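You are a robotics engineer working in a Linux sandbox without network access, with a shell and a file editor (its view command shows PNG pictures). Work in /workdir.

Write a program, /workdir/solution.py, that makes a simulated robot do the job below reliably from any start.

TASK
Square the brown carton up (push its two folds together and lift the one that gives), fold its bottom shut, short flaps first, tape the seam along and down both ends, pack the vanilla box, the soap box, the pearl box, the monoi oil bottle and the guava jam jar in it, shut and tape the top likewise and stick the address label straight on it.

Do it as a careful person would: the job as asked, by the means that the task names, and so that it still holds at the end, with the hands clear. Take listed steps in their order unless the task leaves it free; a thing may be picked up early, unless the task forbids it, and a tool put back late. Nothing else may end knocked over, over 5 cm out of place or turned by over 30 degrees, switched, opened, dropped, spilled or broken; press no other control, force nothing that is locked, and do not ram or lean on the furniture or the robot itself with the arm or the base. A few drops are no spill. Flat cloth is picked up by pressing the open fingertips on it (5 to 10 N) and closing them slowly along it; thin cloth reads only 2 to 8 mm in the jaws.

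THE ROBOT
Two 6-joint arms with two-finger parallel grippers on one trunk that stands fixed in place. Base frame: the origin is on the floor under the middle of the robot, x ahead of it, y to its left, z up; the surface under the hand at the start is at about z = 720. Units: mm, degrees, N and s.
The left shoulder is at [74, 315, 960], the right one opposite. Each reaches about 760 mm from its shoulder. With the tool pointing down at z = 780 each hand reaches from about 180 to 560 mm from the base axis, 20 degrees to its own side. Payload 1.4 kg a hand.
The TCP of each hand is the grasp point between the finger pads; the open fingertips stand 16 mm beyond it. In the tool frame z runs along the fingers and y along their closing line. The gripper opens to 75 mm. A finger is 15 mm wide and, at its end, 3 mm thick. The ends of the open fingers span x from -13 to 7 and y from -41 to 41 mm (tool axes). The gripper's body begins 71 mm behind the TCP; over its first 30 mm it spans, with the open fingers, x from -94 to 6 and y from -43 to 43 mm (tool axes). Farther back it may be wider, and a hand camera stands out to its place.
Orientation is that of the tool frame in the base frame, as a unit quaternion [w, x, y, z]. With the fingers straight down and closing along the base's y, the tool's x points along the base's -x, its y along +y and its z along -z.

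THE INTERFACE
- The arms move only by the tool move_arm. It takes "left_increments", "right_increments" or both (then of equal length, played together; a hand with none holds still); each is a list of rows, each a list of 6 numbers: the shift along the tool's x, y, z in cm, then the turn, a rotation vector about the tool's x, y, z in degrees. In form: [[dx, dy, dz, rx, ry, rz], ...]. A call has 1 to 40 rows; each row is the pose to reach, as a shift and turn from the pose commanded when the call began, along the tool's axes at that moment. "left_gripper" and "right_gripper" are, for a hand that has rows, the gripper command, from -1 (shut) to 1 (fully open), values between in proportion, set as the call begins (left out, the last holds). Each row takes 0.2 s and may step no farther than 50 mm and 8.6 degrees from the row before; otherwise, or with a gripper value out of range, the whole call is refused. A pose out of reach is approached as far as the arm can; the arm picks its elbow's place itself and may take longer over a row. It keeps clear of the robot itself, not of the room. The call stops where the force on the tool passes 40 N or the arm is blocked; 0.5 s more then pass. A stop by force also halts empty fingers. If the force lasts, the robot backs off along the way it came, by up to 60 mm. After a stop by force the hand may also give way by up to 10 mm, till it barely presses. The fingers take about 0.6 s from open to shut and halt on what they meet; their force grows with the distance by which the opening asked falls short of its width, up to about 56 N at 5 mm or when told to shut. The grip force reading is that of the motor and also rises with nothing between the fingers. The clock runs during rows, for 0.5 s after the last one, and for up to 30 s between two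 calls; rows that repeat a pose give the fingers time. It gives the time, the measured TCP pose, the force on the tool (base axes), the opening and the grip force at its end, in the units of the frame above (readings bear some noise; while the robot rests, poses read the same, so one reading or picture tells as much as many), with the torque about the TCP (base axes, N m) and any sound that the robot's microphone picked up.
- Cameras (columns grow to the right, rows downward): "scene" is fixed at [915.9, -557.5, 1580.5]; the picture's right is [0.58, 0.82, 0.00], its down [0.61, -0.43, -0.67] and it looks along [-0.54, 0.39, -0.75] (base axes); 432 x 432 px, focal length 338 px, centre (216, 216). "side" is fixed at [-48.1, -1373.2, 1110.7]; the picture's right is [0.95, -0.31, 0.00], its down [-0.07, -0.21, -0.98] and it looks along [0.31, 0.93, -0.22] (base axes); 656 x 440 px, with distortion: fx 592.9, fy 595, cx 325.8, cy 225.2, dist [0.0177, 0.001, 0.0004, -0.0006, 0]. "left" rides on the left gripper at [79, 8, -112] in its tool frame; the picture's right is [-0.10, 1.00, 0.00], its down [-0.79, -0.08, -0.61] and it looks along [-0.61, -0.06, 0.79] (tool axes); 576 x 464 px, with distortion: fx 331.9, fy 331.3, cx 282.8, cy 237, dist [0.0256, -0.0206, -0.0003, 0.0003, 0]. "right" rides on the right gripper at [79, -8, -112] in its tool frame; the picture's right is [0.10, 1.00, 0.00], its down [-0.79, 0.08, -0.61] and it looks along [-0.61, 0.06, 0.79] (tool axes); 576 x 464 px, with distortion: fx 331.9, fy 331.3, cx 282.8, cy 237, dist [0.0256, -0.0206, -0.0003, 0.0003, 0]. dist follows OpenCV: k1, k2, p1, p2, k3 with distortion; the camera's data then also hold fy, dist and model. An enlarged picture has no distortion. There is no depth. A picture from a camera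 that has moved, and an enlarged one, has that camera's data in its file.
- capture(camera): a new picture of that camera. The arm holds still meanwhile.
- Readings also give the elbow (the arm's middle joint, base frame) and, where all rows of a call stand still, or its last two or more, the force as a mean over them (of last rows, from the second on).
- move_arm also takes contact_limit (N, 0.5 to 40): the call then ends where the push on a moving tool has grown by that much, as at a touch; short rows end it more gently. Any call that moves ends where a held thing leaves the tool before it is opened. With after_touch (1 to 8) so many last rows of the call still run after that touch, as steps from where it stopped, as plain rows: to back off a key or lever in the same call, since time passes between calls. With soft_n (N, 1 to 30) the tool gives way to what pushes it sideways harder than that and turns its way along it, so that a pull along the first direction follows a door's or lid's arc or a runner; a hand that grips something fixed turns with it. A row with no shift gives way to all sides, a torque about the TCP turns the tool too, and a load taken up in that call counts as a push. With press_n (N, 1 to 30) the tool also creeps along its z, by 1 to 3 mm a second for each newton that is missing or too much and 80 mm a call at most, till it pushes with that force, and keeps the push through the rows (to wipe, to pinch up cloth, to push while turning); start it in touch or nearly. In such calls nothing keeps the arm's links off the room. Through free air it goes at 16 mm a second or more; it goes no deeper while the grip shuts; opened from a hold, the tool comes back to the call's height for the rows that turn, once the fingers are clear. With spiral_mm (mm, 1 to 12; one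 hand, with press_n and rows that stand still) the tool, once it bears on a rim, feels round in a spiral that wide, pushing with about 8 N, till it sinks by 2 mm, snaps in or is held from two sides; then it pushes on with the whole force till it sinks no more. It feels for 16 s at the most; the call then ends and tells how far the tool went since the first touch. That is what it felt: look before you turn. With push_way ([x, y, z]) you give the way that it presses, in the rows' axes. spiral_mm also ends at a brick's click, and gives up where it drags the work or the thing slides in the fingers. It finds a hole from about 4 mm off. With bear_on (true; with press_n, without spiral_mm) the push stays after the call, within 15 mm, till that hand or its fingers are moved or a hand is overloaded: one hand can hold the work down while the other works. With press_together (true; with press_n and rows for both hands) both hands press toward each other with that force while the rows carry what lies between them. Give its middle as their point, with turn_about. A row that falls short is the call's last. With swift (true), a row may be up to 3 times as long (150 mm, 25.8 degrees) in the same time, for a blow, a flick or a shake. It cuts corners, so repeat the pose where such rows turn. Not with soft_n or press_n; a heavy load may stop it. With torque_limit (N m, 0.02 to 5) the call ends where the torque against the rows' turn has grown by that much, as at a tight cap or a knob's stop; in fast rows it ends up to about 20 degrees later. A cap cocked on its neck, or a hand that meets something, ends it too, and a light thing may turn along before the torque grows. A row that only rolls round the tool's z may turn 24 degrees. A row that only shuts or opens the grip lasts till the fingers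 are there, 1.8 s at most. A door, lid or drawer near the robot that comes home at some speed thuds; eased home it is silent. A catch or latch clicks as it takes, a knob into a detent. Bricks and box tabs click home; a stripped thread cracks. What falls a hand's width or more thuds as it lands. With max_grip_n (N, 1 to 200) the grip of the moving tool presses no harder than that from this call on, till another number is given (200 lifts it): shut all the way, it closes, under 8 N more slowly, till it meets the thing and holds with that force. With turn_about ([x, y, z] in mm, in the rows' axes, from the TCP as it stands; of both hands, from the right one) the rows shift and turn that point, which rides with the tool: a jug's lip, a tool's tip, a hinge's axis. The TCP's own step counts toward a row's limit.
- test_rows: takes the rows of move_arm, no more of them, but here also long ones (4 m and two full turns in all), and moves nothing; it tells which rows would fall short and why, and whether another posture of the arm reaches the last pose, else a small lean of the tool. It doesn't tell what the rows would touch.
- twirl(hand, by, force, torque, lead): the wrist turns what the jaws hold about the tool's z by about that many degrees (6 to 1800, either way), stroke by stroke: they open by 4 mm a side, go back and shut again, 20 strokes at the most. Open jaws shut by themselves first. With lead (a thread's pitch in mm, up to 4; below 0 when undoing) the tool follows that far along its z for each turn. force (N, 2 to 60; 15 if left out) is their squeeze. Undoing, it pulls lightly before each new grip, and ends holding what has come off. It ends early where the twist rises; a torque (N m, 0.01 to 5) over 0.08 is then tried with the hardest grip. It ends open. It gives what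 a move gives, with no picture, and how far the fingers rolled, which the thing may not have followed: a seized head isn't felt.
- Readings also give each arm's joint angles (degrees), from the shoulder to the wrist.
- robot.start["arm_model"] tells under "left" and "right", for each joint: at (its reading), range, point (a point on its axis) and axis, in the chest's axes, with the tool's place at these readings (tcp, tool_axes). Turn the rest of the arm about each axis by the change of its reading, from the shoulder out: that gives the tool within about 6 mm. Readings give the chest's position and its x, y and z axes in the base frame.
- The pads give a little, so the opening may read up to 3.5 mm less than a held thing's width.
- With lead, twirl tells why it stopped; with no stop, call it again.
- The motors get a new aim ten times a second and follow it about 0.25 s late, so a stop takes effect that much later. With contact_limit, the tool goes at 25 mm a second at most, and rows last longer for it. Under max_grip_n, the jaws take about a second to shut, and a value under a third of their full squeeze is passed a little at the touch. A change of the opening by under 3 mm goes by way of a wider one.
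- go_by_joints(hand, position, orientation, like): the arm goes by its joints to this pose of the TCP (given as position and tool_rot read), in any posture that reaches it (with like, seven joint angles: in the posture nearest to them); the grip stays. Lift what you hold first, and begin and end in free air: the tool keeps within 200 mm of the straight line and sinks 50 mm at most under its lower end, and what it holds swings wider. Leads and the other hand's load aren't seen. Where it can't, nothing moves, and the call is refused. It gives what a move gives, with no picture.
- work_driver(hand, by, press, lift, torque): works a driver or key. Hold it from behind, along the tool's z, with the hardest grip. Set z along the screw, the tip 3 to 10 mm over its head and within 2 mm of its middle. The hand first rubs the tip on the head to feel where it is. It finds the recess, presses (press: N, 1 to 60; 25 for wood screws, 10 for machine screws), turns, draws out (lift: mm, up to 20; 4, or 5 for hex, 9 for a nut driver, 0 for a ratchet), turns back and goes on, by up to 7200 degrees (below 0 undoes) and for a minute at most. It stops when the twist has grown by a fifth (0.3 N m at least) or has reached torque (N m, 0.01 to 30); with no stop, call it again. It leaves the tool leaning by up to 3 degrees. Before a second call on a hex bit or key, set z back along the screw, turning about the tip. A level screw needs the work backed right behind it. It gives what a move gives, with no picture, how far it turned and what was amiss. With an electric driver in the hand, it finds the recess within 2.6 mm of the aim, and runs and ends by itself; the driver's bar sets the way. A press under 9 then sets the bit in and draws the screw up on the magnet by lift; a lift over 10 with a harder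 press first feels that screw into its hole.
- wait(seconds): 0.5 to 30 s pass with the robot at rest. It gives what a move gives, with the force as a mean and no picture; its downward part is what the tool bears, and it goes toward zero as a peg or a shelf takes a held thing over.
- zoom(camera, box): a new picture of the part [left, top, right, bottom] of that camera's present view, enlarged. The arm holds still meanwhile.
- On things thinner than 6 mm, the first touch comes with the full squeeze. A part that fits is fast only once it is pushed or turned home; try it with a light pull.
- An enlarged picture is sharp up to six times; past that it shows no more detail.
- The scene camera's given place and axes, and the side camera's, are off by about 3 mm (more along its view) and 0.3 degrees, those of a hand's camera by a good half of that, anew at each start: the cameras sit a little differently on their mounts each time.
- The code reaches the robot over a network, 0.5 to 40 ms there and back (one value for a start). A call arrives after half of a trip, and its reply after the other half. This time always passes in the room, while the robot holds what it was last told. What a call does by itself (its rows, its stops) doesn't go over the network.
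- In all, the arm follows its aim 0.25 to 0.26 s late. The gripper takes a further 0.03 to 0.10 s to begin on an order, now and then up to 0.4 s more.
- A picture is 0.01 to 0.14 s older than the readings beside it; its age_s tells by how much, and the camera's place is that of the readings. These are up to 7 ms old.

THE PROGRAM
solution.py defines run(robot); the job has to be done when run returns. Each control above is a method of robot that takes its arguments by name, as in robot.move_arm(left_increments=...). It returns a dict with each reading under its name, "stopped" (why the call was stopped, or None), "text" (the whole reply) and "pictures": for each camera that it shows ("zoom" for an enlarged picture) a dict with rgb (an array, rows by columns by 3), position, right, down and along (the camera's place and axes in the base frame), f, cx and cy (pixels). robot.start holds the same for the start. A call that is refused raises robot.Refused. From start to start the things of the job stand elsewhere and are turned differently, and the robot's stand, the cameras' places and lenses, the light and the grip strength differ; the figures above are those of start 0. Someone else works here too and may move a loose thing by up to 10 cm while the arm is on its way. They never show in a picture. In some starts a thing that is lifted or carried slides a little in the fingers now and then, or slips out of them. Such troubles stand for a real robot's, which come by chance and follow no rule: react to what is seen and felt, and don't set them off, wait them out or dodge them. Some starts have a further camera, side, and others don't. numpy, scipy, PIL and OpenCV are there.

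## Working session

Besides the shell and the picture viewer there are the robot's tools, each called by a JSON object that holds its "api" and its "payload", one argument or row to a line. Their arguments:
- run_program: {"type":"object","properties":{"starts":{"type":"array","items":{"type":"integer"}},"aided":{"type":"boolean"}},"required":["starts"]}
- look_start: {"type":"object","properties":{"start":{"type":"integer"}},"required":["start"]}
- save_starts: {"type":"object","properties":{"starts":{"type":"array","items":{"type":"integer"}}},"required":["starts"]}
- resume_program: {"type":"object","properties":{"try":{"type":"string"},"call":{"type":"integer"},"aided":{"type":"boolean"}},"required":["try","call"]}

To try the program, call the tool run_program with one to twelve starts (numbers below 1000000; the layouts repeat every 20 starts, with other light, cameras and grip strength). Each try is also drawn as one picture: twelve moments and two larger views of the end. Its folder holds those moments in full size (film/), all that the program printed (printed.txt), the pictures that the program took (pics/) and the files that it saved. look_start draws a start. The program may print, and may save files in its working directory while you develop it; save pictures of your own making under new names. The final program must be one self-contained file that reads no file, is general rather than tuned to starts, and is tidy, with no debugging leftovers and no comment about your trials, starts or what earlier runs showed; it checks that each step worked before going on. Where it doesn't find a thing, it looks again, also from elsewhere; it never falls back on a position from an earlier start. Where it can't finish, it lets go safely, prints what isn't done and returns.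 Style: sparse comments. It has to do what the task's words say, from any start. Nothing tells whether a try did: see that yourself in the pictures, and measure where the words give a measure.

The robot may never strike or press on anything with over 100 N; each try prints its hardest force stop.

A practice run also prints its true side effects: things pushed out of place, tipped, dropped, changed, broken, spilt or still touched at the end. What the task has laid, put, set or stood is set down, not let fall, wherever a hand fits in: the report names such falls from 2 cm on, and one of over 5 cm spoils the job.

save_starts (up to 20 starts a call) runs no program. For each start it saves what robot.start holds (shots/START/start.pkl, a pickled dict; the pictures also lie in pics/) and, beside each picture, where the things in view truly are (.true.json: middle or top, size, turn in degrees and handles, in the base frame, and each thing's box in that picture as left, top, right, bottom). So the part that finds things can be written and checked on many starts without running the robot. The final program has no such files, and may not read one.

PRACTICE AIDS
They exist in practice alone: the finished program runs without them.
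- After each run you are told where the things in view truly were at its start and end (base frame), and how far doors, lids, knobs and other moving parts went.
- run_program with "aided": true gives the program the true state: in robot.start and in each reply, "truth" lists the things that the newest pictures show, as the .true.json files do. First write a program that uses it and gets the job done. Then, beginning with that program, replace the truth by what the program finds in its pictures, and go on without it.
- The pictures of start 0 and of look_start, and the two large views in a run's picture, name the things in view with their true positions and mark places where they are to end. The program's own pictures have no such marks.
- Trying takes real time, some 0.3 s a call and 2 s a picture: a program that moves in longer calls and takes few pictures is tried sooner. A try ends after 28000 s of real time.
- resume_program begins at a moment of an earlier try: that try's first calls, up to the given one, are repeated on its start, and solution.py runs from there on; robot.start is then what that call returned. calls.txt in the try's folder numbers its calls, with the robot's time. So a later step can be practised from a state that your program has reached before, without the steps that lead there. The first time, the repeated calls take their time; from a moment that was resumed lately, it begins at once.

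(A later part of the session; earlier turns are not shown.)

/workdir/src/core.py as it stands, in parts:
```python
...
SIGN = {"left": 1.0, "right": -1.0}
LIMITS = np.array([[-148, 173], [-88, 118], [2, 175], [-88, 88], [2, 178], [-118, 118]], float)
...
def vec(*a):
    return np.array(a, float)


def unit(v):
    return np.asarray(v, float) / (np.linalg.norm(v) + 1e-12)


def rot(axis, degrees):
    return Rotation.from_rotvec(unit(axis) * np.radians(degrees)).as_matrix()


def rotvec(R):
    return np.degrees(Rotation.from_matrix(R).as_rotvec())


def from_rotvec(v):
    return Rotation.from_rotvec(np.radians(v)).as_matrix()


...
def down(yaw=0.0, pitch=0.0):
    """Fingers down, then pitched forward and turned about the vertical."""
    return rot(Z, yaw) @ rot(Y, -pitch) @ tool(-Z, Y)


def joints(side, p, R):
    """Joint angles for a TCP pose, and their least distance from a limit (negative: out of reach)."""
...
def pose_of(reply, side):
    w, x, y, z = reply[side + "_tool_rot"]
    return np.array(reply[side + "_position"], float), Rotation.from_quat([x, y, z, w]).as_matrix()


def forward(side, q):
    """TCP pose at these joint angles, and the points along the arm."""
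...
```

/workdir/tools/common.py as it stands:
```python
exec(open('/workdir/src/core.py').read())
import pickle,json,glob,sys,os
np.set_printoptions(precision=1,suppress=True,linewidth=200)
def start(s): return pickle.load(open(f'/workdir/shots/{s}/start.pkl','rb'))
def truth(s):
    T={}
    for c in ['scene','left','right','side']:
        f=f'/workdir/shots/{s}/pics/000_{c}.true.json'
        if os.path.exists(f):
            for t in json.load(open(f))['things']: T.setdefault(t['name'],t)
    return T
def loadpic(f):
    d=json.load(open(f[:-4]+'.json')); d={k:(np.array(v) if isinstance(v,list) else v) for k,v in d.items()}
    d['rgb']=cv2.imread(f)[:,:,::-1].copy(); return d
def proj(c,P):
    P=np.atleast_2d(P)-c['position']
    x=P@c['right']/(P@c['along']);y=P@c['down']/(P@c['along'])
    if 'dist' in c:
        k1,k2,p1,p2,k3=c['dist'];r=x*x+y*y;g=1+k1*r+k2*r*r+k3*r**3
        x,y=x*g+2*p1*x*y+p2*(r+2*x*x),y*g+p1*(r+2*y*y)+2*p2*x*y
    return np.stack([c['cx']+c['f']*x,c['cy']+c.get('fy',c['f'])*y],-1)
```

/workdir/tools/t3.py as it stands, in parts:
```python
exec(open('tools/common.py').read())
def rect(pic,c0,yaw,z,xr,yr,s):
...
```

View /workdir/view/a.png

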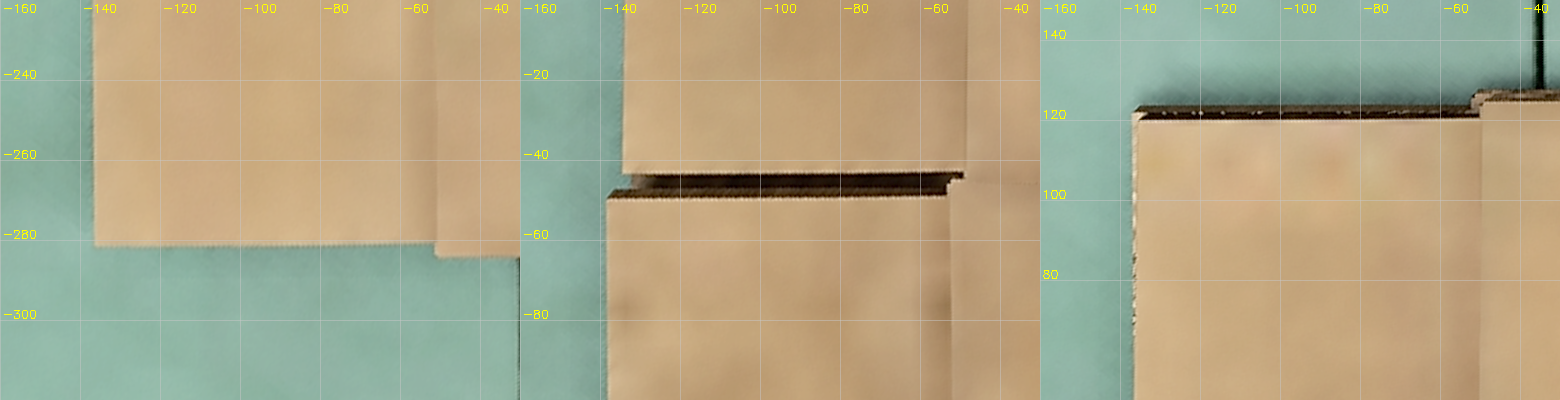

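```bash
cd /workdir; cat > tools/cal1.py <<'E'
exec(open('tools/common.py').read())
from scipy.ndimage import map_coordinates,gaussian_filter1d
import scipy.sparse as sp
run=sys.argv[1]
t,data=pickle.load(open(f'runs/{run}/cal.pkl','rb'))
N=len(data)
Rc=rot(Z,t['yaw']+90);c0=np.array(t['centre']);c0[2]=0
def norm(pic,uv):
    K=np.array([[pic['f'],0,pic['cx']],[0,pic['fy'],pic['cy']],[0,0,1]])
    xy=cv2.undistortPoints(np.float64(uv).reshape(-1,1,2)+0.5,K,np.array(pic['dist'])).reshape(-1,2)
    return np.c_[xy,np.ones(len(xy))]
gm={s:np.median([d[5]['rgb'].max(2) for d in data if d[0]==s],0) for s in SIGN}
gs={s:np.percentile([d[5]['rgb'].max(2) for d in data if d[0]==s],70,axis=0) for s in SIGN}
mask={s:cv2.erode(np.uint8(gs[s]>85)*255,np.ones((9,9),np.uint8)) for s in SIGN}
sift=cv2.SIFT_create(1200)
F=[]
for d in data:
    k,de=sift.detectAndCompute(cv2.cvtColor(d[5]['rgb'],cv2.COLOR_RGB2GRAY),mask[d[0]])
    F.append((norm(d[5],np.array([a.pt for a in k])-0.25),de))
C=np.array([d[5]['position'] for d in data]);Rs=np.array([np.column_stack([d[5][k] for k in('right','down','along')]) for d in data])
Rs=Rotation.from_matrix(Rs).as_matrix()
bf=cv2.BFMatcher();I=[];J=[];A=[];B=[]
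for i in range(N):
  for j in range(i):
    m=[a for a,b in bf.knnMatch(F[i][1],F[j][1],k=2) if a.distance<0.7*b.distance]
    if len(m)<15: continue
    a=F[i][0][[x.queryIdx for x in m]];b=F[j][0][[x.trainIdx for x in m]]
    E,inl=cv2.findEssentialMat(a[:,:2],b[:,:2],np.eye(3),cv2.RANSAC,0.999,0.003)
    inl=inl.ravel()>0
    if inl.sum()<14 or np.linalg.norm(C[i]-C[j])<40: continue
    a,b=a[inl][:60],b[inl][:60]
    I+=[i]*len(a);J+=[j]*len(a);A.append(a);B.append(b)
I,J,A,B=np.array(I),np.array(J),np.vstack(A),np.vstack(B);print(len(I),np.bincount(np.r_[I,J],minlength=N))
def epi(C1,R1,C2,R2):
    a=np.einsum('nij,nj->ni',R1[I],A);b=np.einsum('nij,nj->ni',R2[J],B);t=C2[J]-C1[I]
    n1=np.cross(t,a);n2=np.cross(t,b)
    return 332*np.einsum('ni,ni->n',n1,b)/np.sqrt((n1**2).sum(1)+(n2**2).sum(1))
ED=[((-141,-280,733.5),(-141,-60,733.5),0),((141,-60,733.5),(141,-280,733.5),0),((-62,-286.5,733.5),(-135,-286.5,733.5),0),((135,-286.5,733.5),(62,-286.5,733.5),0),((50,-290,733.5),(-50,-290,733.5),0),
((-132,116.5,727.3),(-62,116.5,727.3),0),((62,116.5,727.3),(132,116.5,727.3),0),((-50,120,727.2),(50,120,727.2),0),((-130,-53.5,733.5),(-62,-53.5,733.5),1),((62,-53.5,733.5),(130,-53.5,733.5),1),((-62,-46.5,732.5),(-130,-46.5,732.5),1),((130,-46.5,732.5),(62,-46.5,732.5),1)]
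def cam(i):
    c=dict(data[i][5]);c['position']=C[i];c['right'],c['down'],c['along']=Rs[i].T;return c
def measure(rng):
    K=[];P=[];D=[];U=[]
    for i in range(N):
        c=cam(i);im=c['rgb'].astype(float);f=im[...,0] if rng<8 else 255*(im[...,0]-im[...,1])/(im.sum(2)+30)*3
        for a,b,kind in ED:
            if kind and rng>=8: continue
            a=c0+Rc@vec(*a);b=c0+Rc@vec(*b);n=int(np.linalg.norm(b-a)/10)
            p=a+np.linspace(0,1,n)[:,None]*(b-a);d=unit(b-a);o=np.cross(Z,d)
            if ((p-C[i])@c['along']).min()<50: continue
            u=proj(c,p)-0.5;tg=proj(c,p+d)-0.5-u;nn=np.c_[-tg[:,1],tg[:,0]];nn/=np.linalg.norm(nn,axis=1)[:,None]
            nn*=np.sign(((proj(c,p+o)-0.5-u)*nn).sum(1))[:,None]
            s=np.arange(-rng,rng+.1,.5);S=u[:,None]+s[None,:,None]*nn[:,None]
            pr=map_coordinates(f,[S[...,1],S[...,0]],order=1,mode='nearest');ok=map_coordinates(mask[data[i][0]],[S[...,1],S[...,0]],order=0,cval=0)>0
            g=-gaussian_filter1d(pr,1.2,order=1,axis=1,mode='nearest')*ok
            for k in range(n):
                j=g[k].argmax()
                if g[k,j]<6 or j in(0,len(s)-1) or not ok[k,max(j-4,0):j+5].all(): continue
                w=g[k,j-1:j+2];dj=0.5*(w[0]-w[2])/(w[0]-2*w[1]+w[2]-1e-9)
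                K.append(i);P.append(p[k]);D.append(d);U.append(norm(c,u[k]+(s[j]+dj*.5)*nn[k])[0])
    return map(np.array,(K,P,D,U))
def edg(C,R):
    n=np.cross(P-C[K],D);n=np.einsum('nji,nj->ni',R[K],n)
    return 332*(n*U).sum(1)/np.hypot(n[:,0],n[:,1])
def pert(k):
    if k<3: return C+np.eye(3)[k]*.01,Rs
    return C,from_rotvec(np.eye(3)[k-3]*.01)@Rs
C0,R0=C.copy(),Rs.copy()
for it,(rng,sc) in enumerate([(45,15),(45,8),(30,4),(20,3),(12,2),(7,1.5),(5,1),(4,.7),(4,.7),(3,.6)]):
  K,P,D,U=measure(rng)
  for _ in range(3):
    r1=epi(C,Rs,C,Rs);r2=edg(C,Rs);rows=[];cols=[];v=[]
    for k in range(6):
        Cp,Rp=pert(k);n1=np.arange(len(r1))
        for idx,rr in((I,epi(Cp,Rp,C,Rs)),(J,epi(C,Rs,Cp,Rp))): rows.append(n1);cols.append(idx*6+k);v.append((rr-r1)/.01)
        rows.append(len(r1)+np.arange(len(r2)));cols.append(K*6+k);v.append((edg(Cp,Rp)-r2)/.01)
    Jm=sp.csr_matrix((np.concatenate(v),(np.concatenate(rows),np.concatenate(cols))),shape=(len(r1)+len(r2),N*6))
    r=np.r_[r1,r2];w=1/(1+(r/sc)**2)/sc**2;w[:len(r1)]*=0.3
    x0=np.c_[C-C0,np.degrees(Rotation.from_matrix(Rs@R0.transpose(0,2,1)).as_rotvec())].ravel();pw=np.tile([1/8**2]*3+[1/4**2]*3,N)
    dx=-np.linalg.solve((Jm.T@sp.diags(w)@Jm).toarray()+np.diag(pw),Jm.T@(w*r)+pw*x0).reshape(N,6)
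    C=C+dx[:,:3];Rs=from_rotvec(dx[:,3:])@Rs
  print(rng,len(r2),np.median(abs(r1)).round(2),np.median(abs(r2)).round(2))
H=np.linalg.inv((Jm.T@sp.diags(w)@Jm).toarray()+np.diag(pw));sd=np.sqrt(np.diag(H)).reshape(N,6)
out=[]
for i,(side,qm,q,qprev,(p,R),pic) in enumerate(data):
    Q=Rs[i]@R0[i].T;Rt=Q@R;pt=C[i]+Q@(p-C0[i])
    out.append((side,qm,q,qprev,p,R,pt,Rt,sd[i]))
pickle.dump(out,open(f'runs/{run}/true.pkl','wb'))
E
for s in 0 1 5; do timeout 180 python3 tools/cal1.py 006_start$s | tail -2; done
cat > tools/cal2.py <<'E'
exec(open('tools/common.py').read())
for side,qm,q,qprev,p,R,pt,Rt,sd in pickle.load(open(f'runs/{sys.argv[1]}/true.pkl','rb'))[:28]:
    print(side[0],qm.round(),'dp',pt-p,'dq',joints(side,pt,Rt)[0]-joints(side,p,R)[0],np.int8(np.sign(q-qprev)),sd[:3].max().round(1))
E
python3 tools/cal2.py 006_start5
```

```text
4 4763 0.21 0.15
3 4762 0.21 0.15
4 4310 0.2 0.15
3 4309 0.2 0.15
4 4402 0.21 0.15
3 4397 0.21 0.15
r [19. 31. 70. 72. 62. 46.] dp [ 1.4 -3.1 -1.7] dq [-0.5  0.5 -0.4  0.3 -0.3 -1.7] [-1  1 -1 -1 -1 -1] 0.4
r [ 32.  -8. 119.  48.  91.  91.] dp [ 0.6 -1.9 -2.2] dq [-0.7  0.6 -0.1  0.  -0.6 -1.9] [ 1 -1  1 -1  1  1] 0.5
r [ 26.  -8. 111.  59.  86.  55.] dp [-0.1 -1.7 -2.6] dq [-0.4  0.2  0.3 -0.3 -0.5 -2. ] [-1  1 -1  1 -1 -1] 0.5
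r [12. 20. 88. 62. 56. 47.] dp [-0.1 -0.8 -1.5] dq [-0.1  0.3 -0.1  0.  -0.4 -1.6] [-1  1 -1  1 -1 -1] 0.5
r [-13.  -1. 108.  76.  53.  55.] dp [ 2.1  1.  -1. ] dq [ 0.2  0.5 -0.1 -0.7 -0.6 -1.3] [-1 -1  1  1 -1  1] 0.7
r [ 37.  -4. 139.   7.  96. -68.] dp [ 2.6 -2.6 -3. ] dq [-1.3  0.3  0.3 -0.5 -1.8 -2.4] [ 1 -1  1 -1  1 -1] 0.6
r [ 67. -14. 106.  74. 112. -46.] dp [ 2.9 -3.9 -3.8] dq [-1.4 -0.9  1.5 -0.9 -1.1 -3.1] [ 1 -1 -1  1  1  1] 0.9
r [35. 15. 77. 82. 86. 34.] dp [ 0.4 -2.4 -1.7] dq [-0.3 -0.   0.4 -0.2 -0.2 -2. ] [-1  1 -1  1 -1  1] 0.4
r [17. 40. 63. 77. 74. 57.] dp [ 0.5 -2.2 -1.7] dq [-0.3  0.3 -0.  -0.1 -0.3 -1.7] [-1  1 -1 -1 -1  1] 0.6
r [ 26. -10. 119.  40.  84.  -7.] dp [ 2.  -3.4 -3.1] dq [-1.   0.3  0.4 -0.4 -1.1 -2.2] [ 1 -1  1 -1  1 -1] 0.6
r [ 18.  -6. 134.  23.  70.  77.] dp [-0.5 -1.2 -1.7] dq [-0.4  0.6 -0.2  0.2 -0.6 -2. ] [-1  1  1 -1 -1  1] 0.4
r [ 40. -16. 110.  56.  95. -65.] dp [ 2.1 -1.9 -4.6] dq [-1.2 -0.2  1.2 -0.9 -1.4 -2.3] [ 1 -1 -1  1  1 -1] 0.7
r [ -2. -13. 115.  64.  48. -27.] dp [ 2.9 -0.  -2.2] dq [-0.2  0.5  0.2 -0.6 -0.8 -1.7] [-1  1  1  1 -1  1] 0.6
r [ 36. -10. 130.  38.  81. -37.] dp [ 2.5 -3.1 -3.1] dq [-1.2  0.2  0.6 -0.6 -1.1 -2.4] [ 1  1  1 -1  1 -1] 0.7
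r [ 37.  38.  55.  75.  94. -44.] dp [ 2.7 -3.1 -3.6] dq [-0.8 -0.   0.8 -0.5 -1.1 -2. ] [ 1  1 -1  1  1 -1] 0.8
r [ 20. -10. 127.  44.  61.  70.] dp [-0.3 -1.6 -1.8] dq [-0.4  0.6 -0.2  0.2 -0.5 -2.2] [-1 -1  1 -1 -1  1] 0.5
r [ 55.  41.  65.  74. 110. -96.] dp [ 1.9 -1.9 -4.5] dq [-0.5 -0.1  0.9 -0.7 -0.5 -1.7] [ 1  1 -1  1  1 -1] 1.4
r [ 26.  -7.  90.  76.  78. -74.] dp [ 2.2 -0.4 -3.3] dq [-0.7 -0.2  1.1 -0.8 -1.  -2.3] [-1 -1  1  1 -1  1] 0.7
r [ 46.  -0. 109.  57. 106.  74.] dp [ 0.6 -3.7 -2.5] dq [-0.8  0.1  0.4 -0.3 -0.6 -2.1] [ 1  1  1 -1  1  1] 0.5
r [ 10.   3. 118.  46.  61.  58.] dp [ 0.1 -0.6 -1. ] dq [-0.2  0.5 -0.2  0.  -0.5 -1.7] [-1  1  1 -1 -1 -1] 0.4
r [ 76.   7.  93.  72. 128. -19.] dp [ 1.6 -3.5 -9. ] dq [-0.3 -0.9  3.2 -2.6 -0.  -1.7] [ 1  1 -1  1  1 -1] 0.8
r [ 33. -25. 117.  67.  83. -24.] dp [ 1.7 -2.  -4.5] dq [-1.  -0.3  1.3 -1.  -0.8 -2.4] [-1 -1  1 -1 -1 -1] 0.6
r [ 36.  -1.  79.  74.  96. -63.] dp [ 2.3 -1.7 -3.6] dq [-1.  -0.3  1.1 -0.8 -1.4 -2.2] [ 1  1 -1  1  1 -1] 0.8
r [ 70. -15. 110.  73. 130. -71.] dp [ 3.3 -3.6 -5. ] dq [-1.5 -1.3  1.8 -1.8 -1.2 -3.4] [ 1 -1  1 -1  1 -1] 0.5
r [ 15. -19. 139.  32.  70. -94.] dp [ 2.   0.7 -2.6] dq [-0.6  0.8  0.1 -0.5 -1.1 -2.1] [-1 -1  1 -1 -1 -1] 0.5
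r [38. 14. 86. 58. 93. 14.] dp [ 3.  -4.5 -1.5] dq [-1.1  0.4 -0.2  0.2 -1.3 -2.5] [ 1  1 -1  1  1  1] 0.5
r [ 26.  -4. 127.  34.  84.  66.] dp [ 0.  -1.3 -1.8] dq [-0.3  0.5 -0.2  0.  -0.5 -2.1] [-1 -1  1 -1 -1  1] 0.4
r [ 56. -14. 114.  50. 118. -82.] dp [ 2.  -2.8 -5.9] dq [-1.1 -0.8  1.9 -1.6 -1.3 -2.6] [ 1 -1 -1  1  1 -1] 0.5
```

```bash
cd /workdir; cat > tools/cal3.py <<'E'
exec(open('tools/common.py').read())
np.set_printoptions(precision=2)
def jac(side,q):
    p,R,_=forward(side,q);J=[]
    for j in range(6):
        p2,R2,_=forward(side,q+np.eye(6)[j]*.01);J.append(np.r_[p2-p,rotvec(R2@R.T)]/.01)
    return np.array(J).T
def tau(side,q):
    def U(q):
        p,R,pts=forward(side,q)
        return 9.81e-3*(1.47*(pts[0]+pts[1])[2]/2+.98*(pts[1]+pts[2])[2]/2+.6*(pts[2]+pts[3])[2]/2+.9*(pts[3]+R@vec(8,0,55))[2])
    return np.array([-(U(q+np.eye(6)[j]*.01)-U(q))/np.radians(.01) for j in range(6)])
for run in ['006_start0','006_start1','006_start5']:
  D=pickle.load(open(f'runs/{run}/true.pkl','rb'))
  for side in SIGN:
    d=[a for a in D if a[0]==side and a[8][:3].max()<1.2]
    for name in ['off','off+mount','off+mount+flex','off+mount+flex+dir','off+mount+flex+sgn']:
        A=[];b=[];
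        for _,qm,q,qprev,p,R,pt,Rt,sd in d:
            J=jac(side,qm);t=tau(side,qm);cols=[J];pr=[3]*6
            cp=R@vec(79,8*SIGN[side],-112)
            if 'mount' in name:
                cols.append(np.r_[R,0*R]);cols.append(np.r_[np.cross(R.T,-cp).T*np.pi/180,R]);pr+=[2]*3+[.2]*3
            if 'flex' in name: cols.append((J*t)[:,1:5]);pr+=[.5]*4
            if 'dir' in name: cols.append(J*np.sign(q-qprev));pr+=[.5]*6
            if 'sgn' in name: cols.append((J*np.tanh(t/.05))[:,3:]);pr+=[.5]*3
            A.append(np.hstack(cols));b.append(np.r_[pt-p,rotvec(Rt@R.T)])
        w=np.tile([1,1,1,5,5,5],len(d));A=np.vstack(A);b=np.concatenate(b)
        x=np.linalg.solve(A.T@(A*w[:,None]**2)+np.diag(.25/np.array(pr)**2),A.T@(b*w**2));r=(b-A@x).reshape(-1,6)
        print(run[4:],side[0],len(d),name[-8:],'rms',np.sqrt((r[:,:3]**2).sum(1).mean()).round(2),np.sqrt((r[:,3:]**2).sum(1).mean()).round(2),x[:6],x[12:], x[6:12] if name=='off+mount+flex' else '')
E
python3 tools/cal3.py
```

```text
start0 l 27 off rms 5.04 0.89 [-1.02  1.6  -0.6   1.85  0.05  1.06] [] 
start0 l 27 ff+mount rms 4.13 0.89 [-1.17  1.23 -1.09  2.58 -0.01  0.91] [] 
start0 l 27 unt+flex rms 3.7 0.84 [-1.22  1.89 -2.34  2.36 -0.12  0.86] [-0.06  0.26 -0.08 -2.23] [-0.75 -2.06  2.86 -0.2   0.1   0.04]
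start0 l 27 flex+dir rms 3.61 0.82 [-1.2   1.99 -1.97  2.27 -0.11  0.9 ] [-0.07  0.19 -0.13 -1.65 -0.09 -0.   -0.02 -0.11  0.09 -0.14] 
start0 l 27 flex+sgn rms 3.78 0.8 [-1.24  1.87 -1.95  2.12 -0.12  0.86] [-0.06  0.2  -0.22 -2.86  0.27  0.13 -0.19] 
start0 r 27 off rms 2.84 0.41 [ 0.07  0.71 -0.17  0.48  1.03  1.6 ] [] 
start0 r 27 ff+mount rms 2.13 0.4 [-0.1   0.4  -0.62  1.31  0.89  1.43] [] 
start0 r 27 unt+flex rms 2.0 0.37 [-0.09  0.59 -1.22  1.2   0.9   1.44] [-0.03  0.12  0.29 -0.59] [-1.43  0.77  3.66  0.25 -0.12 -0.  ]
start0 r 27 flex+dir rms 1.76 0.33 [-0.1   0.83 -0.91  1.06  0.91  1.42] [-0.05  0.08  0.15 -1.15 -0.19 -0.05 -0.06 -0.06 -0.16 -0.01] 
start0 r 27 flex+sgn rms 2.01 0.35 [-0.1   0.63 -1.15  1.22  0.91  1.43] [-0.03  0.11  0.2  -1.23  0.04  0.15  0.12] 
start1 l 27 off rms 1.8 0.33 [ 0.15 -0.17  0.2  -0.51  0.72 -0.7 ] [] 
start1 l 27 ff+mount rms 1.63 0.33 [ 0.18 -0.25  0.34 -0.56  0.74 -0.69] [] 
start1 l 27 unt+flex rms 1.58 0.27 [ 0.21 -0.53 -0.48 -0.64  0.77 -0.63] [ 0.03  0.15  0.57 -0.24] [-0.8   0.76  0.32 -0.01 -0.   -0.02]
start1 l 27 flex+dir rms 1.55 0.25 [ 0.21 -0.53 -0.43 -0.69  0.78 -0.64] [ 0.04  0.14  0.55 -0.42 -0.07 -0.02 -0.02 -0.02 -0.08 -0.02] 
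start1 l 27 flex+sgn rms 1.56 0.26 [ 0.22 -0.52 -0.37 -0.64  0.79 -0.63] [ 0.03  0.13  0.4  -0.95  0.08  0.16  0.01] 
start1 r 27 off rms 5.68 0.73 [ 0.56 -2.15  2.51 -3.3  -1.16 -0.04] [] 
start1 r 27 ff+mount rms 4.77 0.71 [ 0.63 -2.15  3.92 -4.77 -1.09  0.01] [] 
start1 r 27 unt+flex rms 3.9 0.72 [ 0.65 -3.21  8.   -4.68 -1.05  0.05] [ 0.17 -0.84  1.27  0.71] [-1.38  0.71 -6.03 -0.18  0.2  -0.01]
start1 r 27 flex+dir rms 3.89 0.69 [ 0.68 -3.17  8.8  -4.74 -1.03  0.09] [ 0.16 -1.    1.19  0.63 -0.01 -0.12 -0.19 -0.07  0.02 -0.09] 
start1 r 27 flex+sgn rms 3.9 0.71 [ 0.65 -3.21  8.51 -4.63 -1.06  0.06] [ 0.16 -0.95  0.84 -0.03  0.14  0.18  0.03] 
start5 l 26 off rms 7.79 0.94 [-0.63  2.01 -1.39  2.19  0.72  1.41] [] 
start5 l 26 ff+mount rms 6.86 0.93 [-0.61  1.25 -1.96  3.46  0.71  1.4 ] [] 
start5 l 26 unt+flex rms 6.7 0.94 [-0.63  1.68 -2.01  3.21  0.7   1.35] [-0.05  0.01  0.55 -0.73] [-2.19 -0.4   7.05  0.03 -0.02 -0.02]
start5 l 26 flex+dir rms 6.6 0.93 [-0.61  1.49 -2.89  3.24  0.72  1.39] [-0.02  0.18  0.56 -1.15 -0.1  -0.1   0.01 -0.15 -0.14 -0.  ] 
start5 l 26 flex+sgn rms 6.68 0.94 [-0.64  1.67 -1.96  3.14  0.68  1.34] [-0.05  0.    0.38 -1.3   0.16  0.15 -0.01] 
start5 r 27 off rms 2.51 0.45 [-0.58  0.06  0.6  -0.5  -0.74 -1.94] [] 
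start5 r 27 ff+mount rms 1.91 0.39 [-0.75  0.03  0.19  0.05 -0.91 -2.09] [] 
start5 r 27 unt+flex rms 1.91 0.38 [-0.75 -0.07  0.03  0.02 -0.93 -2.08] [0.01 0.02 0.28 0.17] [ 0.74  1.02  2.92  0.27 -0.2  -0.03]
start5 r 27 flex+dir rms 1.81 0.34 [-0.75  0.12  0.31 -0.09 -0.92 -2.09] [-0.01 -0.02  0.22 -0.44 -0.14  0.01 -0.05 -0.02 -0.17 -0.09] 
start5 r 27 flex+sgn rms 1.9 0.36 [-0.75 -0.01  0.14  0.02 -0.94 -2.08] [ 0.01 -0.01  0.14 -0.34  0.09  0.12  0.19] 
```

```bash
cd /workdir; cat > tools/cal2.py <<'E'
exec(open('tools/common.py').read())
for side,qm,q,qprev,p,R,pt,Rt,sd in pickle.load(open(f'runs/{sys.argv[1]}/true.pkl','rb'))[28:50]:
    print(side[0],qm.round(),'dp',pt-p,'w',rotvec(Rt@R.T),'t',rotvec(R.T@Rt),sd[:3].max().round(1))
E
python3 tools/cal2.py 006_start5
python3 - <<'E'
s=open('/workdir/tools/cal3.py').read()
s=s[:s.index('for run in')]+'''
for run in ['006_start0','006_start1','006_start5']:
  D=pickle.load(open(f'runs/{run}/true.pkl','rb'))
  for side in SIGN:
    d=[a for a in D if a[0]==side and a[8][:3].max()<1.2]
    res=[]
    for k in [0,.1,.2,.3,.4,.5,.7,1]:
        A=[];b=[];
        for _,qm,q,qprev,p,R,pt,Rt,sd in d:
            J=jac(side,qm);J[:3]*=k;t=tau(side,qm);cols=[J];pr=[3]*6
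            cp=R@vec(79,8*SIGN[side],-112)
            cols.append(np.r_[R,0*R]);cols.append(np.r_[np.cross(R.T,-cp).T*np.pi/180,R]);pr+=[2]*3+[.2]*3
            cols.append((J*t)[:,1:5]);pr+=[.5]*4
            A.append(np.hstack(cols));b.append(np.r_[pt-p,rotvec(Rt@R.T)])
        w=np.tile([1,1,1,5,5,5],len(d));A=np.vstack(A);b=np.concatenate(b)
        x=np.linalg.solve(A.T@(A*w[:,None]**2)+np.diag(.25/np.array(pr)**2),A.T@(b*w**2));r=(b-A@x).reshape(-1,6)
        res.append((float(np.sqrt((r[:,:3]**2).sum(1).mean()).round(2)),float(np.sqrt((r[:,3:]**2).sum(1).mean()).round(2))))
    print(run,side,res)
'''
open('/workdir/tools/cal4.py','w').write(s)
E
python3 tools/cal4.py
```

```text
l [ 73.  12.  96.  61. 128. -95.] dp [ 9.6  7.7 -5.2] w [2.1 0.4 1.9] t [ 2.8  0.4 -0.1] 0.9
l [-6.  8. 84. 83. 54. 92.] dp [ 1.7 -1.5 -5.6] w [-0.   3.5  1.7] t [-1.8 -0.6 -3.4] 1.6
l [ -7.  -5. 102.  74.  56.  28.] dp [ 2.4 -4.3 -1.4] w [-0.2  3.8  1.9] t [-1.5  1.6 -3.6] 0.6
l [ 65.  12.  92.  57. 115. -66.] dp [ 7.3  8.5 -6.7] w [2.2 0.9 2. ] t [ 2.4  1.9 -0.7] 0.8
l [47. -5. 89. 71. 85. 96.] dp [ 6.2  4.4 -8.9] w [2.7 2.  2.1] t [-3.1 -1.5 -2. ] 0.7
l [ 25. -14. 120.  60.  69.  -6.] dp [ 1.4  1.4 -2.4] w [1.8 2.8 2.1] t [-0.7  2.5 -3. ] 0.8
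l [20.  2. 94. 65. 62. -5.] dp [ 1.   0.8 -4. ] w [1.4 3.1 2. ] t [-0.7  2.3 -3.2] 0.5
l [  3.  14. 128.   9.  46.  88.] dp [ 6.4 -1.8 -5.6] w [0.3 4.  1.6] t [-2.  -0.8 -3.7] 0.5
l [ 57.  30.  68.  83. 110. -35.] dp [ 6.2  5.2 -1.2] w [2.  0.6 2. ] t [ 1.   2.5 -1.1] 0.7
l [ 69.  10. 119.  37. 134. -55.] dp [ 9.4  7.6 -4.7] w [1.9 0.4 1.7] t [1.6 2.  0.2] 0.5
l [ 49. -25. 133.  37. 108.  -2.] dp [ 4.5  4.9 -7.3] w [1.7 1.7 1.8] t [-0.8  2.8 -0.8] 0.6
l [  3.  -2. 104.  61.  63. -21.] dp [-0.9 -2.9 -2.5] w [0.2 3.3 2.1] t [ 0.1  2.2 -3.3] 0.5
l [ 54.  29.  85.  65. 104. -86.] dp [ 4.4  7.6 -3.2] w [2.  0.5 1.9] t [ 2.2  1.  -1.3] 2.0
l [ 14.  -9. 102.  66.  65.  48.] dp [ 3.2 -0.3 -4.4] w [1.  3.4 2. ] t [-2.4  1.  -3.1] 0.7
l [ 36. -12. 102.  69.  93. -43.] dp [ 0.6  4.3 -5.5] w [1.3 2.2 2.3] t [ 1.4  2.4 -2.1] 0.8
l [ 25. -19.  92.  72.  64.  96.] dp [ 5.7  1.5 -9.7] w [1.5 3.4 1.8] t [-2.6 -1.2 -3.1] 0.8
l [ 10.  -7. 131.  26.  49.  38.] dp [ 4.3 -1.3 -4.2] w [0.7 3.9 1.8] t [-1.9  1.  -3.8] 0.5
l [ 75.  31.  69.  74. 133. -88.] dp [ 9.8  5.2 -4.6] w [2.1 0.2 1.6] t [2.5 0.6 0.2] 0.9
l [32. 37. 70. 69. 82. 14.] dp [ 3.   5.  -1.9] w [2.4 2.1 2.1] t [-1.7  2.4 -2.4] 0.6
l [ 55.   9.  86.  74. 118. -85.] dp [-20.9  -7.4 -12.7] w [ 4.  -3.   3.2] t [ 1.9  5.5 -1.3] 1.0
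l [ 70.  23. 109.  27. 131. -67.] dp [10.1  8.9 -6.7] w [1.9 0.6 1.6] t [2.  1.6 0.2] 0.5
l [ 48.   0. 108.  50. 102.  80.] dp [ 5.3  6.  -6.4] w [2.3 1.6 2.1] t [-3.2 -0.5 -1.2] 0.5
006_start0 left [(9.24, 0.75), (7.06, 0.81), (6.04, 0.91), (5.12, 0.95), (4.49, 0.95), (4.11, 0.93), (3.78, 0.88), (3.7, 0.84)]
006_start0 right [(3.75, 0.33), (3.29, 0.35), (2.98, 0.38), (2.67, 0.4), (2.42, 0.4), (2.24, 0.4), (2.05, 0.38), (2.0, 0.37)]
006_start1 left [(1.65, 0.26), (1.44, 0.26), (1.42, 0.26), (1.41, 0.26), (1.41, 0.26), (1.43, 0.26), (1.47, 0.26), (1.58, 0.27)]
006_start1 right [(7.79, 0.53), (7.25, 0.63), (6.36, 0.77), (5.53, 0.83), (4.94, 0.83), (4.56, 0.81), (4.14, 0.77), (3.9, 0.72)]
006_start5 left [(8.86, 0.92), (7.91, 0.95), (7.37, 0.98), (6.98, 0.99), (6.77, 0.98), (6.66, 0.96), (6.62, 0.94), (6.7, 0.94)]
006_start5 right [(3.55, 0.26), (3.32, 0.29), (3.07, 0.35), (2.76, 0.39), (2.5, 0.41), (2.31, 0.41), (2.07, 0.4), (1.91, 0.38)]
```

```bash
cd /workdir; python3 - <<'E'
s=open('/workdir/tools/cal3.py').read()
s=s[:s.index('for run in')]+'''
for run in ['006_start0','006_start1','006_start5']:
  D=pickle.load(open(f'runs/{run}/true.pkl','rb'))
  for side in SIGN:
    d=[a for a in D if a[0]==side and a[8][:3].max()<1.2]
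    for name in ['base','base+flex','base+flex+tcp','base+flex+dir','base+flex+sgn','base+flex+dir+sgn+tcp']:
        A=[];b=[];
        for _,qm,q,qprev,p,R,pt,Rt,sd in d:
            J=jac(side,qm);t=tau(side,qm);cols=[J];pr=[3]*6
            cp=R@vec(79,8*SIGN[side],-112)
            cols.append(np.r_[R,0*R]);cols.append(np.r_[np.cross(R.T,-cp).T*np.pi/180,R]);pr+=[20 if 'tcp' in name else 2]*3+[.2]*3
            cols.append(np.r_[np.eye(3),0*R]);pr+=[20]*3
            if 'flex' in name: cols.append((J*t)[:,1:5]);pr+=[.5]*4
            if 'dir' in name: cols.append(J*np.sign(q-qprev));pr+=[.5]*6
            if 'sgn' in name: cols.append((J*np.tanh(t/.05))[:,3:]);pr+=[.5]*3
            A.append(np.hstack(cols));b.append(np.r_[pt-p,rotvec(Rt@R.T)])
        w0=np.tile([1,1,1,5,5,5],len(d));A=np.vstack(A);b=np.concatenate(b);w=w0
        for it in range(6):
          x=np.linalg.solve(A.T@(A*w[:,None]**2)+np.diag(.25/np.array(pr)**2),A.T@(b*w**2));r=(b-A@x).reshape(-1,6)
          w=w0/np.repeat(np.sqrt(1+(r[:,:3]**2).sum(1)/4),6)
        print(run[4:],side[0],name[-8:],np.median(np.linalg.norm(r[:,:3],axis=1)).round(2),np.median(np.linalg.norm(r[:,3:],axis=1)).round(2),*([x[:6],x[6:9],x[12:15]] if name=='base+flex' else [x[6:9]] if name=='base+flex+tcp' else []),x[15:19] if name=='base+flex' else x[19:] if len(name)<16 else '')
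'''
open('/workdir/tools/cal4.py','w').write(s)
E
python3 tools/cal4.py
```

```text
start0 l base 1.47 0.32 []
start0 l ase+flex 1.38 0.3 [-0.79  0.03  0.12  1.76 -0.04  1.23] [ 0.45 -1.83  0.93] [ 8.24 -3.09  1.89] [ 0.04  0.17  0.05 -0.47]
start0 l flex+tcp 1.37 0.3 [ 0.45 -1.94  1.05] []
start0 l flex+dir 1.36 0.28 [-0.11 -0.02 -0.05 -0.07  0.   -0.1 ]
start0 l flex+sgn 1.4 0.3 [ 0.24  0.02 -0.09]
start0 l +sgn+tcp 1.41 0.25 
start0 r base 1.03 0.25 []
start0 r ase+flex 0.84 0.21 [ 0.32 -0.11 -0.06  1.07  0.91  1.81] [-2.08  1.12  1.38] [ 3.61 -1.27 -1.74] [ 0.01  0.    0.47 -0.58]
start0 r flex+tcp 0.86 0.21 [-2.11  1.17  1.54] []
start0 r flex+dir 0.71 0.17 [-0.13 -0.04 -0.05 -0.06 -0.09 -0.02]
start0 r flex+sgn 0.88 0.19 [0.08 0.09 0.1 ]
start0 r +sgn+tcp 0.66 0.16 
start1 l base 1.21 0.26 []
start1 l ase+flex 1.44 0.23 [-0.01 -0.31 -0.69 -0.76  0.7  -0.83] [-0.52  0.69 -0.05] [-1.21 -0.91  0.83] [ 0.03  0.2   0.47 -0.16]
start1 l flex+tcp 1.44 0.23 [-0.53  0.73 -0.06] []
start1 l flex+dir 1.13 0.19 [-0.11 -0.02 -0.02 -0.02 -0.1  -0.01]
start1 l flex+sgn 1.28 0.24 [0.1  0.12 0.06]
start1 l +sgn+tcp 1.14 0.16 
start1 r base 1.64 0.3 []
start1 r ase+flex 1.5 0.26 [-0.5  -0.72  1.04 -3.36 -1.32 -0.99] [-0.74  1.1   3.3 ] [-11.54  -0.02   3.46] [ 0.05 -0.06  0.72  0.64]
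start1 r flex+tcp 1.51 0.26 [-0.78  1.14  3.67] []
start1 r flex+dir 1.02 0.14 [-0.14 -0.05 -0.1  -0.09 -0.08 -0.07]
start1 r flex+sgn 1.32 0.27 [0.07 0.2  0.21]
start1 r +sgn+tcp 1.01 0.17 
start5 l base 1.67 0.22 []
start5 l ase+flex 1.48 0.23 [-0.56 -0.35 -0.03  2.67  0.52  1.47] [-0.52 -0.88  0.33] [10.17 -5.36 -1.97] [ 0.05  0.05  0.42 -0.12]
start5 l flex+tcp 1.47 0.23 [-0.53 -0.93  0.37] []
start5 l flex+dir 1.27 0.14 [-0.12 -0.09 -0.02 -0.07 -0.13 -0.04]
start5 l flex+sgn 1.43 0.18 [0.16 0.17 0.12]
start5 l +sgn+tcp 1.22 0.14 
start5 r base 0.97 0.21 []
start5 r ase+flex 0.98 0.21 [-0.08 -0.71  0.07  0.02 -0.72 -1.53] [0.61 0.51 1.7 ] [ 4.34 -1.7  -0.82] [0.04 0.11 0.26 0.22]
start5 r flex+tcp 0.96 0.21 [0.61 0.55 1.85] []
start5 r flex+dir 0.84 0.15 [-0.12 -0.01 -0.08 -0.04 -0.1  -0.06]
start5 r flex+sgn 0.98 0.17 [0.11 0.09 0.13]
start5 r +sgn+tcp 0.8 0.14 
```

```bash
cd /workdir
python3 - <<'E'
s=open('/workdir/tools/cal3.py').read()
s=s[:s.index('for run in')]+'''
out={}
for run in ['006_start0','006_start1','006_start5']:
  D=pickle.load(open(f'runs/{run}/true.pkl','rb'))
  for side in SIGN:
    d=[a for a in D if a[0]==side and a[8][:3].max()<1.2]
    A=[];b=[];
    for _,qm,q,qprev,p,R,pt,Rt,sd in d:
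        J=jac(side,qm);cols=[J];pr=[3]*6
        cp=R@vec(79,8*SIGN[side],-112)
        cols.append(np.r_[np.eye(3),0*R]);pr+=[20]*3
        cols.append(np.r_[R,0*R]);cols.append(np.r_[np.cross(R.T,-cp).T*np.pi/180,R]);pr+=[2]*3+[.2]*3
        A.append(np.hstack(cols));b.append(np.r_[pt-p,rotvec(Rt@R.T)]+J@np.sign(q-qprev)*0.08)
    w0=np.tile([1,1,1,5,5,5],len(d));A=np.vstack(A);b=np.concatenate(b);w=w0
    for it in range(6):
          x=np.linalg.solve(A.T@(A*w[:,None]**2)+np.diag(.25/np.array(pr)**2),A.T@(b*w**2));r=(b-A@x).reshape(-1,6)
          w=w0/np.repeat(np.sqrt(1+(r[:,:3]**2).sum(1)/4),6)
    out.setdefault(int(run[-1]),{})[side]=x.round(2).tolist()
    print(run,side,x,np.median(np.linalg.norm(r[:,:3],axis=1)).round(2))
    for pp in [(350,0,800),(350,150,800),(350,300,800),(450,150,780)]:
        q=joints(side,vec(pp[0],pp[1]*SIGN[side],pp[2]),down())[0];print('     ',jac(side,q)[:3]@x[:6]+x[6:9],end='')
    print()
open('src/cal_dev.py','w').write('CAL='+repr(out)+'\\n')
'''
open('/workdir/tools/cal5.py','w').write(s)
E
python3 tools/cal5.py
```

```text
006_start0 left [-0.85  0.45  0.71  1.84 -0.08  1.18  7.4  -2.71  1.58  0.52 -2.17  0.83 -0.16  0.    0.04] 1.57
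      [ 1.95  9.32 -2.92]      [-2.97  6.13 -1.58]      [-6.48  0.49 -1.03]      [-3.06  6.35 -2.53]
006_start0 right [ 0.25 -0.04 -0.25  1.35  0.88  1.75  3.78 -0.74 -2.81 -1.67  1.26  0.77  0.23 -0.01 -0.01] 0.83
      [ 1.18 -2.75 -1.3 ]      [ 0.68 -2.05 -1.17]      [-0.   -0.7  -0.89]      [ 0.18 -1.44 -0.91]
006_start1 left [-0.2   0.12  0.22 -0.71  0.6  -1.04 -2.35 -1.44  0.48 -0.24  0.17 -1.12 -0.02  0.   -0.  ] 1.34
      [ 0.88  0.78 -1.85]      [-0.04  1.49 -1.5 ]      [-1.23  2.12 -1.23]      [-0.03  1.96 -1.76]
006_start1 right [ -0.58  -0.15   0.07  -2.87  -1.35  -1.08 -12.51   0.12   1.02  -0.51   1.11   2.65   0.14   0.05  -0.03] 1.36
      [-3.12  7.31  0.87]      [-1.65  4.83  0.04]      [-0.54  0.26 -0.66]      [-0.83  2.98  0.09]
006_start5 left [-0.6   0.2  -0.16  2.95  0.51  1.44  8.82 -4.67 -2.12 -0.32 -0.68  0.68 -0.12 -0.14  0.01] 1.56
      [ 4.04  6.34 -1.52]      [ 0.21  3.44 -0.82]      [-2.97 -1.27 -0.37]      [-0.49  3.61 -0.97]
006_start5 right [-0.05 -0.32  0.49  0.06 -0.7  -1.48  3.77 -2.23 -1.13  0.58  0.62  1.28  0.14 -0.2  -0.03] 0.92
      [ 0.99 -3.6  -0.23]      [ 0.64 -2.84 -0.58]      [ 1.01 -1.58 -0.89]      [ 1.17 -2.48 -0.31]
```

```bash
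cd /workdir; cat > src/motion.py <<'E'


FRICTION = vec(0.18, 0.55, 0.58, 0.55, 0.55, 0.3)
STIFFNESS = vec(80, 80, 80, 10, 10, 10) * np.pi / 180
BACKLASH = 0.08


class Trouble(Exception):
    pass


def jacobian(side, q):
    """Columns: shift (mm) and turn (degrees) of the TCP for one degree of each joint."""
    s = SIGN[side]
    p, R, pts = forward(side, q)
    bend = rot(Z, -s * q[0]) @ Y
    axes = [-s * Z, bend, bend, bend, s * np.cross(unit(pts[3] - pts[2]), bend), -s * R[:, 2]]
    points = [vec(60, 300 * s, 960), pts[0], pts[1], pts[2], pts[3], pts[3]]
    return np.array([np.r_[np.cross(a, p - o) * np.pi / 180, a] for a, o in zip(axes, points)]).T


def between(a, b, u):
    return a[0] + (b[0] - a[0]) * u, from_rotvec(rotvec(b[1] @ a[1].T) * u) @ a[1]


def apart(a, b):
    return np.linalg.norm(a[0] - b[0]), np.linalg.norm(rotvec(b[1] @ a[1].T))


class Arm:
    """One arm: its calibration, what it was last told and where it truly is."""

    def __init__(self, side, reply):
        self.side = side
        self.cal = np.zeros(15)
        self.lag = np.zeros(6)
        self.bias = np.zeros(6)
        self.load = None
        self.push = None
        self.read(reply)
        self.told = pose_of(reply, side)
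        self.aim = self.pose

    def read(self, reply):
        self.q = joints(self.side, *pose_of(reply, self.side))[0]
        self.width = reply[self.side + "_gripper_width"]
        self.force = np.array(reply[self.side + "_wrist_force"])

    def true(self, q, lag, cal):
        p, R, _ = forward(self.side, q + cal[:6] - BACKLASH * lag)
        return p + cal[6:9], R

    @property
    def pose(self):
        return self.true(self.q, self.lag, self.cal)

    def motor(self, p, R):
        q = joints(self.side, p - self.cal[6:9], R)[0] - self.cal[:6]
        return q

    def margin(self, p, R):
        q, m = joints(self.side, p - self.cal[6:9], R)
        q = q - self.cal[:6]
        return min(m + 2, (q - LIMITS[:, 0]).min(), (LIMITS[:, 1] - q).min())

    def give(self, q, R):
        """How far the soft joints must be led to bear the load and to push."""
        J, lead = jacobian(self.side, q), np.zeros(6)
        for extra in (self.load, self.push):
            if extra is not None:
                force, point = extra
                lead += (J[:3].T @ force * 180 / np.pi + J[3:].T @ np.cross(R @ point, force)) / 1000 / STIFFNESS
        return lead

    def order(self, p, R):
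        q = self.motor(p, R)
        self.lag = np.clip(self.lag + (q - self.motor(*self.aim)) / 0.2, -1, 1)
        self.aim = (p, R)
        q = q + (FRICTION + BACKLASH) * self.lag + self.bias + self.give(q, R)
        return forward(self.side, np.clip(q, LIMITS[:, 0] + 0.3, LIMITS[:, 1] - 0.3))[:2]


class Rig:
    def __init__(self, robot):
        self.robot = robot
        self.arm = {side: Arm(side, robot.start) for side in SIGN}
        self.left, self.right = self.arm["left"], self.arm["right"]
        self.reply = robot.start

    def take(self, reply):
        self.reply = reply
        for arm in self.arm.values():
            arm.read(reply)

    def send(self, orders, grip, options):
        """Plays commanded poses; False if the robot stopped short of their end."""
        poses = {side: [self.arm[side].told] + list(o) for side, o in orders.items()}
        fine = {side: [] for side in poses}
        for k in range(len(next(iter(orders.values())))):
            steps = [apart(p[k], p[k + 1]) for p in poses.values()]
            n = int(np.ceil(max(max(d / 48, a / 8.3, 1) for d, a in steps)))
            for side, p in poses.items():
                fine[side] += [between(p[k], p[k + 1], (i + 1) / n) for i in range(n)]
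        count = len(next(iter(fine.values())))
        for first in range(0, count, 40):
            args = dict(options)
            for side, path in fine.items():
                p0, R0 = self.arm[side].told
                args[side + "_increments"] = [[*map(float, R0.T @ (p - p0) / 10), *map(float, rotvec(R0.T @ R))]
                                              for p, R in path[first:first + 40]]
                if side in grip:
                    args[side + "_gripper"] = float(np.clip(grip[side] / 37.5 - 1, -1, 1))
            reply = self.robot.move_arm(**args)
            self.take(reply)
            for side, path in fine.items():
                self.arm[side].told = path[first:first + 40][-1]
            lost = [side for side in fine if side + " hand out of reach" in reply["text"]]
            note(reply)
            if reply["stopped"] or lost:
                for side in (fine if reply["stopped"] else lost):
                    arm = self.arm[side]
                    arm.told = pose_of(reply, side)
                    arm.aim, arm.bias = arm.pose, np.zeros(6)
                return False
        return True

    def move(self, left=None, right=None, speed=150, turn=35, grip=None, hold=0, **options):
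        """Takes the tools through their waypoints (true poses), in step with each other."""
        paths = {side: [self.arm[side].aim] + (path if isinstance(path, list) else [path])
                 for side, path in (("left", left), ("right", right)) if path is not None}
        longest = max(map(len, paths.values()))
        paths = {side: path + path[-1:] * (longest - len(path)) for side, path in paths.items()}
        times = np.cumsum([0] + [max(max(d / speed, a / turn, 1e-4) for d, a in
                                     (apart(p[k], p[k + 1]) for p in paths.values())) for k in range(longest - 1)])
        rows = int(np.ceil(times[-1] / 0.2))
        orders = {side: [] for side in paths}
        for t in np.linspace(0, times[-1], rows + 1)[1:]:
            k = min(np.searchsorted(times, t - 1e-9), longest - 1) - 1
            for side, path in paths.items():
                orders[side].append(self.arm[side].order(*between(path[k], path[k + 1], (t - times[k]) / (times[k + 1] - times[k]))))
        return self.send({side: o + o[-1:] * hold for side, o in orders.items()}, grip or {}, options)

    def grip(self, side, width, force=200, rows=4):
        arm = self.arm[side]
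        self.send({side: [arm.told] * rows}, {side: width}, {"max_grip_n": force})
        return arm.width

    def settle(self, *sides, tol=1.5, tries=2):
        """Takes out what is left between the aim and the pose reached; for free air only."""
        for _ in range(tries):
            todo = {}
            for side in sides:
                arm = self.arm[side]
                d, a = apart(arm.pose, arm.aim)
                if d > tol or a > tol / 2:
                    miss = arm.motor(*arm.aim) + BACKLASH * arm.lag - arm.q
                    arm.bias = np.clip(arm.bias + miss, -6, 6)
                    arm.lag = np.where(abs(miss) > 0.1, np.sign(miss), arm.lag)
                    todo[side] = arm.aim
            if not todo:
                return
            self.move(**todo)

    def swing(self, side, goal, **options):
        """A move that is straight in the joints."""
        a, b = joints(side, *self.arm[side].aim)[0], joints(side, *goal)[0]
        self.arm[side].bias = np.zeros(6)
        return self.move(**{side: [forward(side, a + (b - a) * u)[:2] for u in np.linspace(0, 1, 13)[1:]]},
                         **{"speed": 220, "turn": 40, **options})
E
cat > src/dev.py <<'E'


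import time, pickle
np.set_printoptions(precision=1, suppress=True, linewidth=220)
LOG = open('log.txt', 'w')
def log(*a): print(*a, file=LOG, flush=True)
STD = ('position','tool_rot','wrist_force','moment','gripper_width','finger_force','joint angles','elbow','chest','clock','allow a turn','mean force')
def note(r):
    e = [l for l in r['text'].split('\n') if not any(k in l.split(':')[0] for k in STD)]
    if e: log('  !', r['clock'], [x[:230] for x in e])
def show(g, tag, *sides):
    for s in sides or SIGN:
        a = g.arm[s]; p, R = a.pose
        log(tag, g.reply['clock'], s[0], p, 'err', p - a.aim[0], rotvec(R @ a.aim[1].T), 'F', a.force, 'w', a.width, 'm%.0f' % a.margin(*a.aim))
def px(c, p):
    d = np.asarray(p) - c['position']
    return vec(c['cx'] + c['f'] * (d @ c['right']) / (d @ c['along']), c['cy'] + c['f'] * (d @ c['down']) / (d @ c['along']))
NSNAP = [0]
CAMS = {}
TRUTH = {}
def snap(g, tag, p, size=260, cam='scene'):
    if cam not in CAMS:
        CAMS[cam] = g.robot.start['pictures'][cam] if cam in g.robot.start.get('pictures', {}) else g.robot.capture(camera=cam)['pictures'][cam]
    c = CAMS[cam]; u = px(c, p); h = size * c['f'] / ((p - c['position']) @ c['along'])
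    H, W = c['rgb'].shape[:2]; hw = h * W / H; h = min(h, H / 2); hw = min(hw, W / 2)
    u = np.clip(u, [hw, h], [W - hw, H - h])
    r = g.robot.zoom(camera=cam, box=[int(u[0] - hw), int(u[1] - h), int(u[0] + hw), int(u[1] + h)])
    NSNAP[0] += 1
    im = r['pictures']['zoom']['rgb']
    cv2.imwrite('s%02d_%s.jpg' % (NSNAP[0], tag), (255 * (im[:, :, ::-1] / 255.) ** 0.75).astype(np.uint8))
    for t in r.get('truth', []): TRUTH[t['name']] = t
    if 'truth' in r:
        log('   truth', tag, ' '.join('%s=%s' % (''.join(w[0] for w in t['name'].split()[2:]), t['now']) for t in r['truth'] if 'now' in t),
            [(t['centre'], t['yaw'], t['tilt']) for t in r['truth'] if t['name'] == 'brown carton'])
    return r['pictures']['zoom']
def handsnap(g, tag, side):
    r = g.robot.capture(camera=side); NSNAP[0] += 1
    cv2.imwrite('s%02d_%s.jpg' % (NSNAP[0], tag), r['pictures'][side]['rgb'][:, :, ::-1])
def devrig(robot, n):
    g = Rig(robot)
    for s in SIGN:
        g.arm[s].cal = np.array(CAL[n][s]); g.arm[s].aim = g.arm[s].pose
    for t in robot.start.get('truth', []): TRUTH[t['name']] = t
    return g
E
cat > src/exp.py <<'E'
def run(robot):
    g=devrig(robot,0)
    c=robot.start['pictures']['side']
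    out=[]
    for yaw,w in [(-17,75),(-107,75),(73,75),(73,0),(-17,0)]:
        g.swing('right',(vec(380,-480,930),down(yaw)),grip={'right':w});show(g,'a','right')
        g.settle('right');show(g,'b','right')
        out.append((snap(g,'h',vec(380,-480,1050),170,'side'),g.right.pose))
    pickle.dump(out,open('hand.pkl','wb'))
    for p in [(300,-100,800),(450,-100,800),(450,-100,780),(440,-95,785),(300,-400,900)]:
        g.move(right=(vec(*p),down(0,20)));show(g,'a','right')
        g.settle('right');show(g,'b','right')
E
cat > b.sh <<'E'
#!/bin/bash
cd /workdir; cat src/core.py src/motion.py src/cal_dev.py src/dev.py ${@:-src/exp.py} > solution.py; python3 -m py_compile solution.py
E
cat > l.sh <<'E'
#!/bin/bash
cd /workdir; cat $(ls -d runs/${1}* | tail -1)/log.txt | cut -c1-${2:-260}
E
chmod +x b.sh l.sh; ./b.sh
```

```text
(no output)
```

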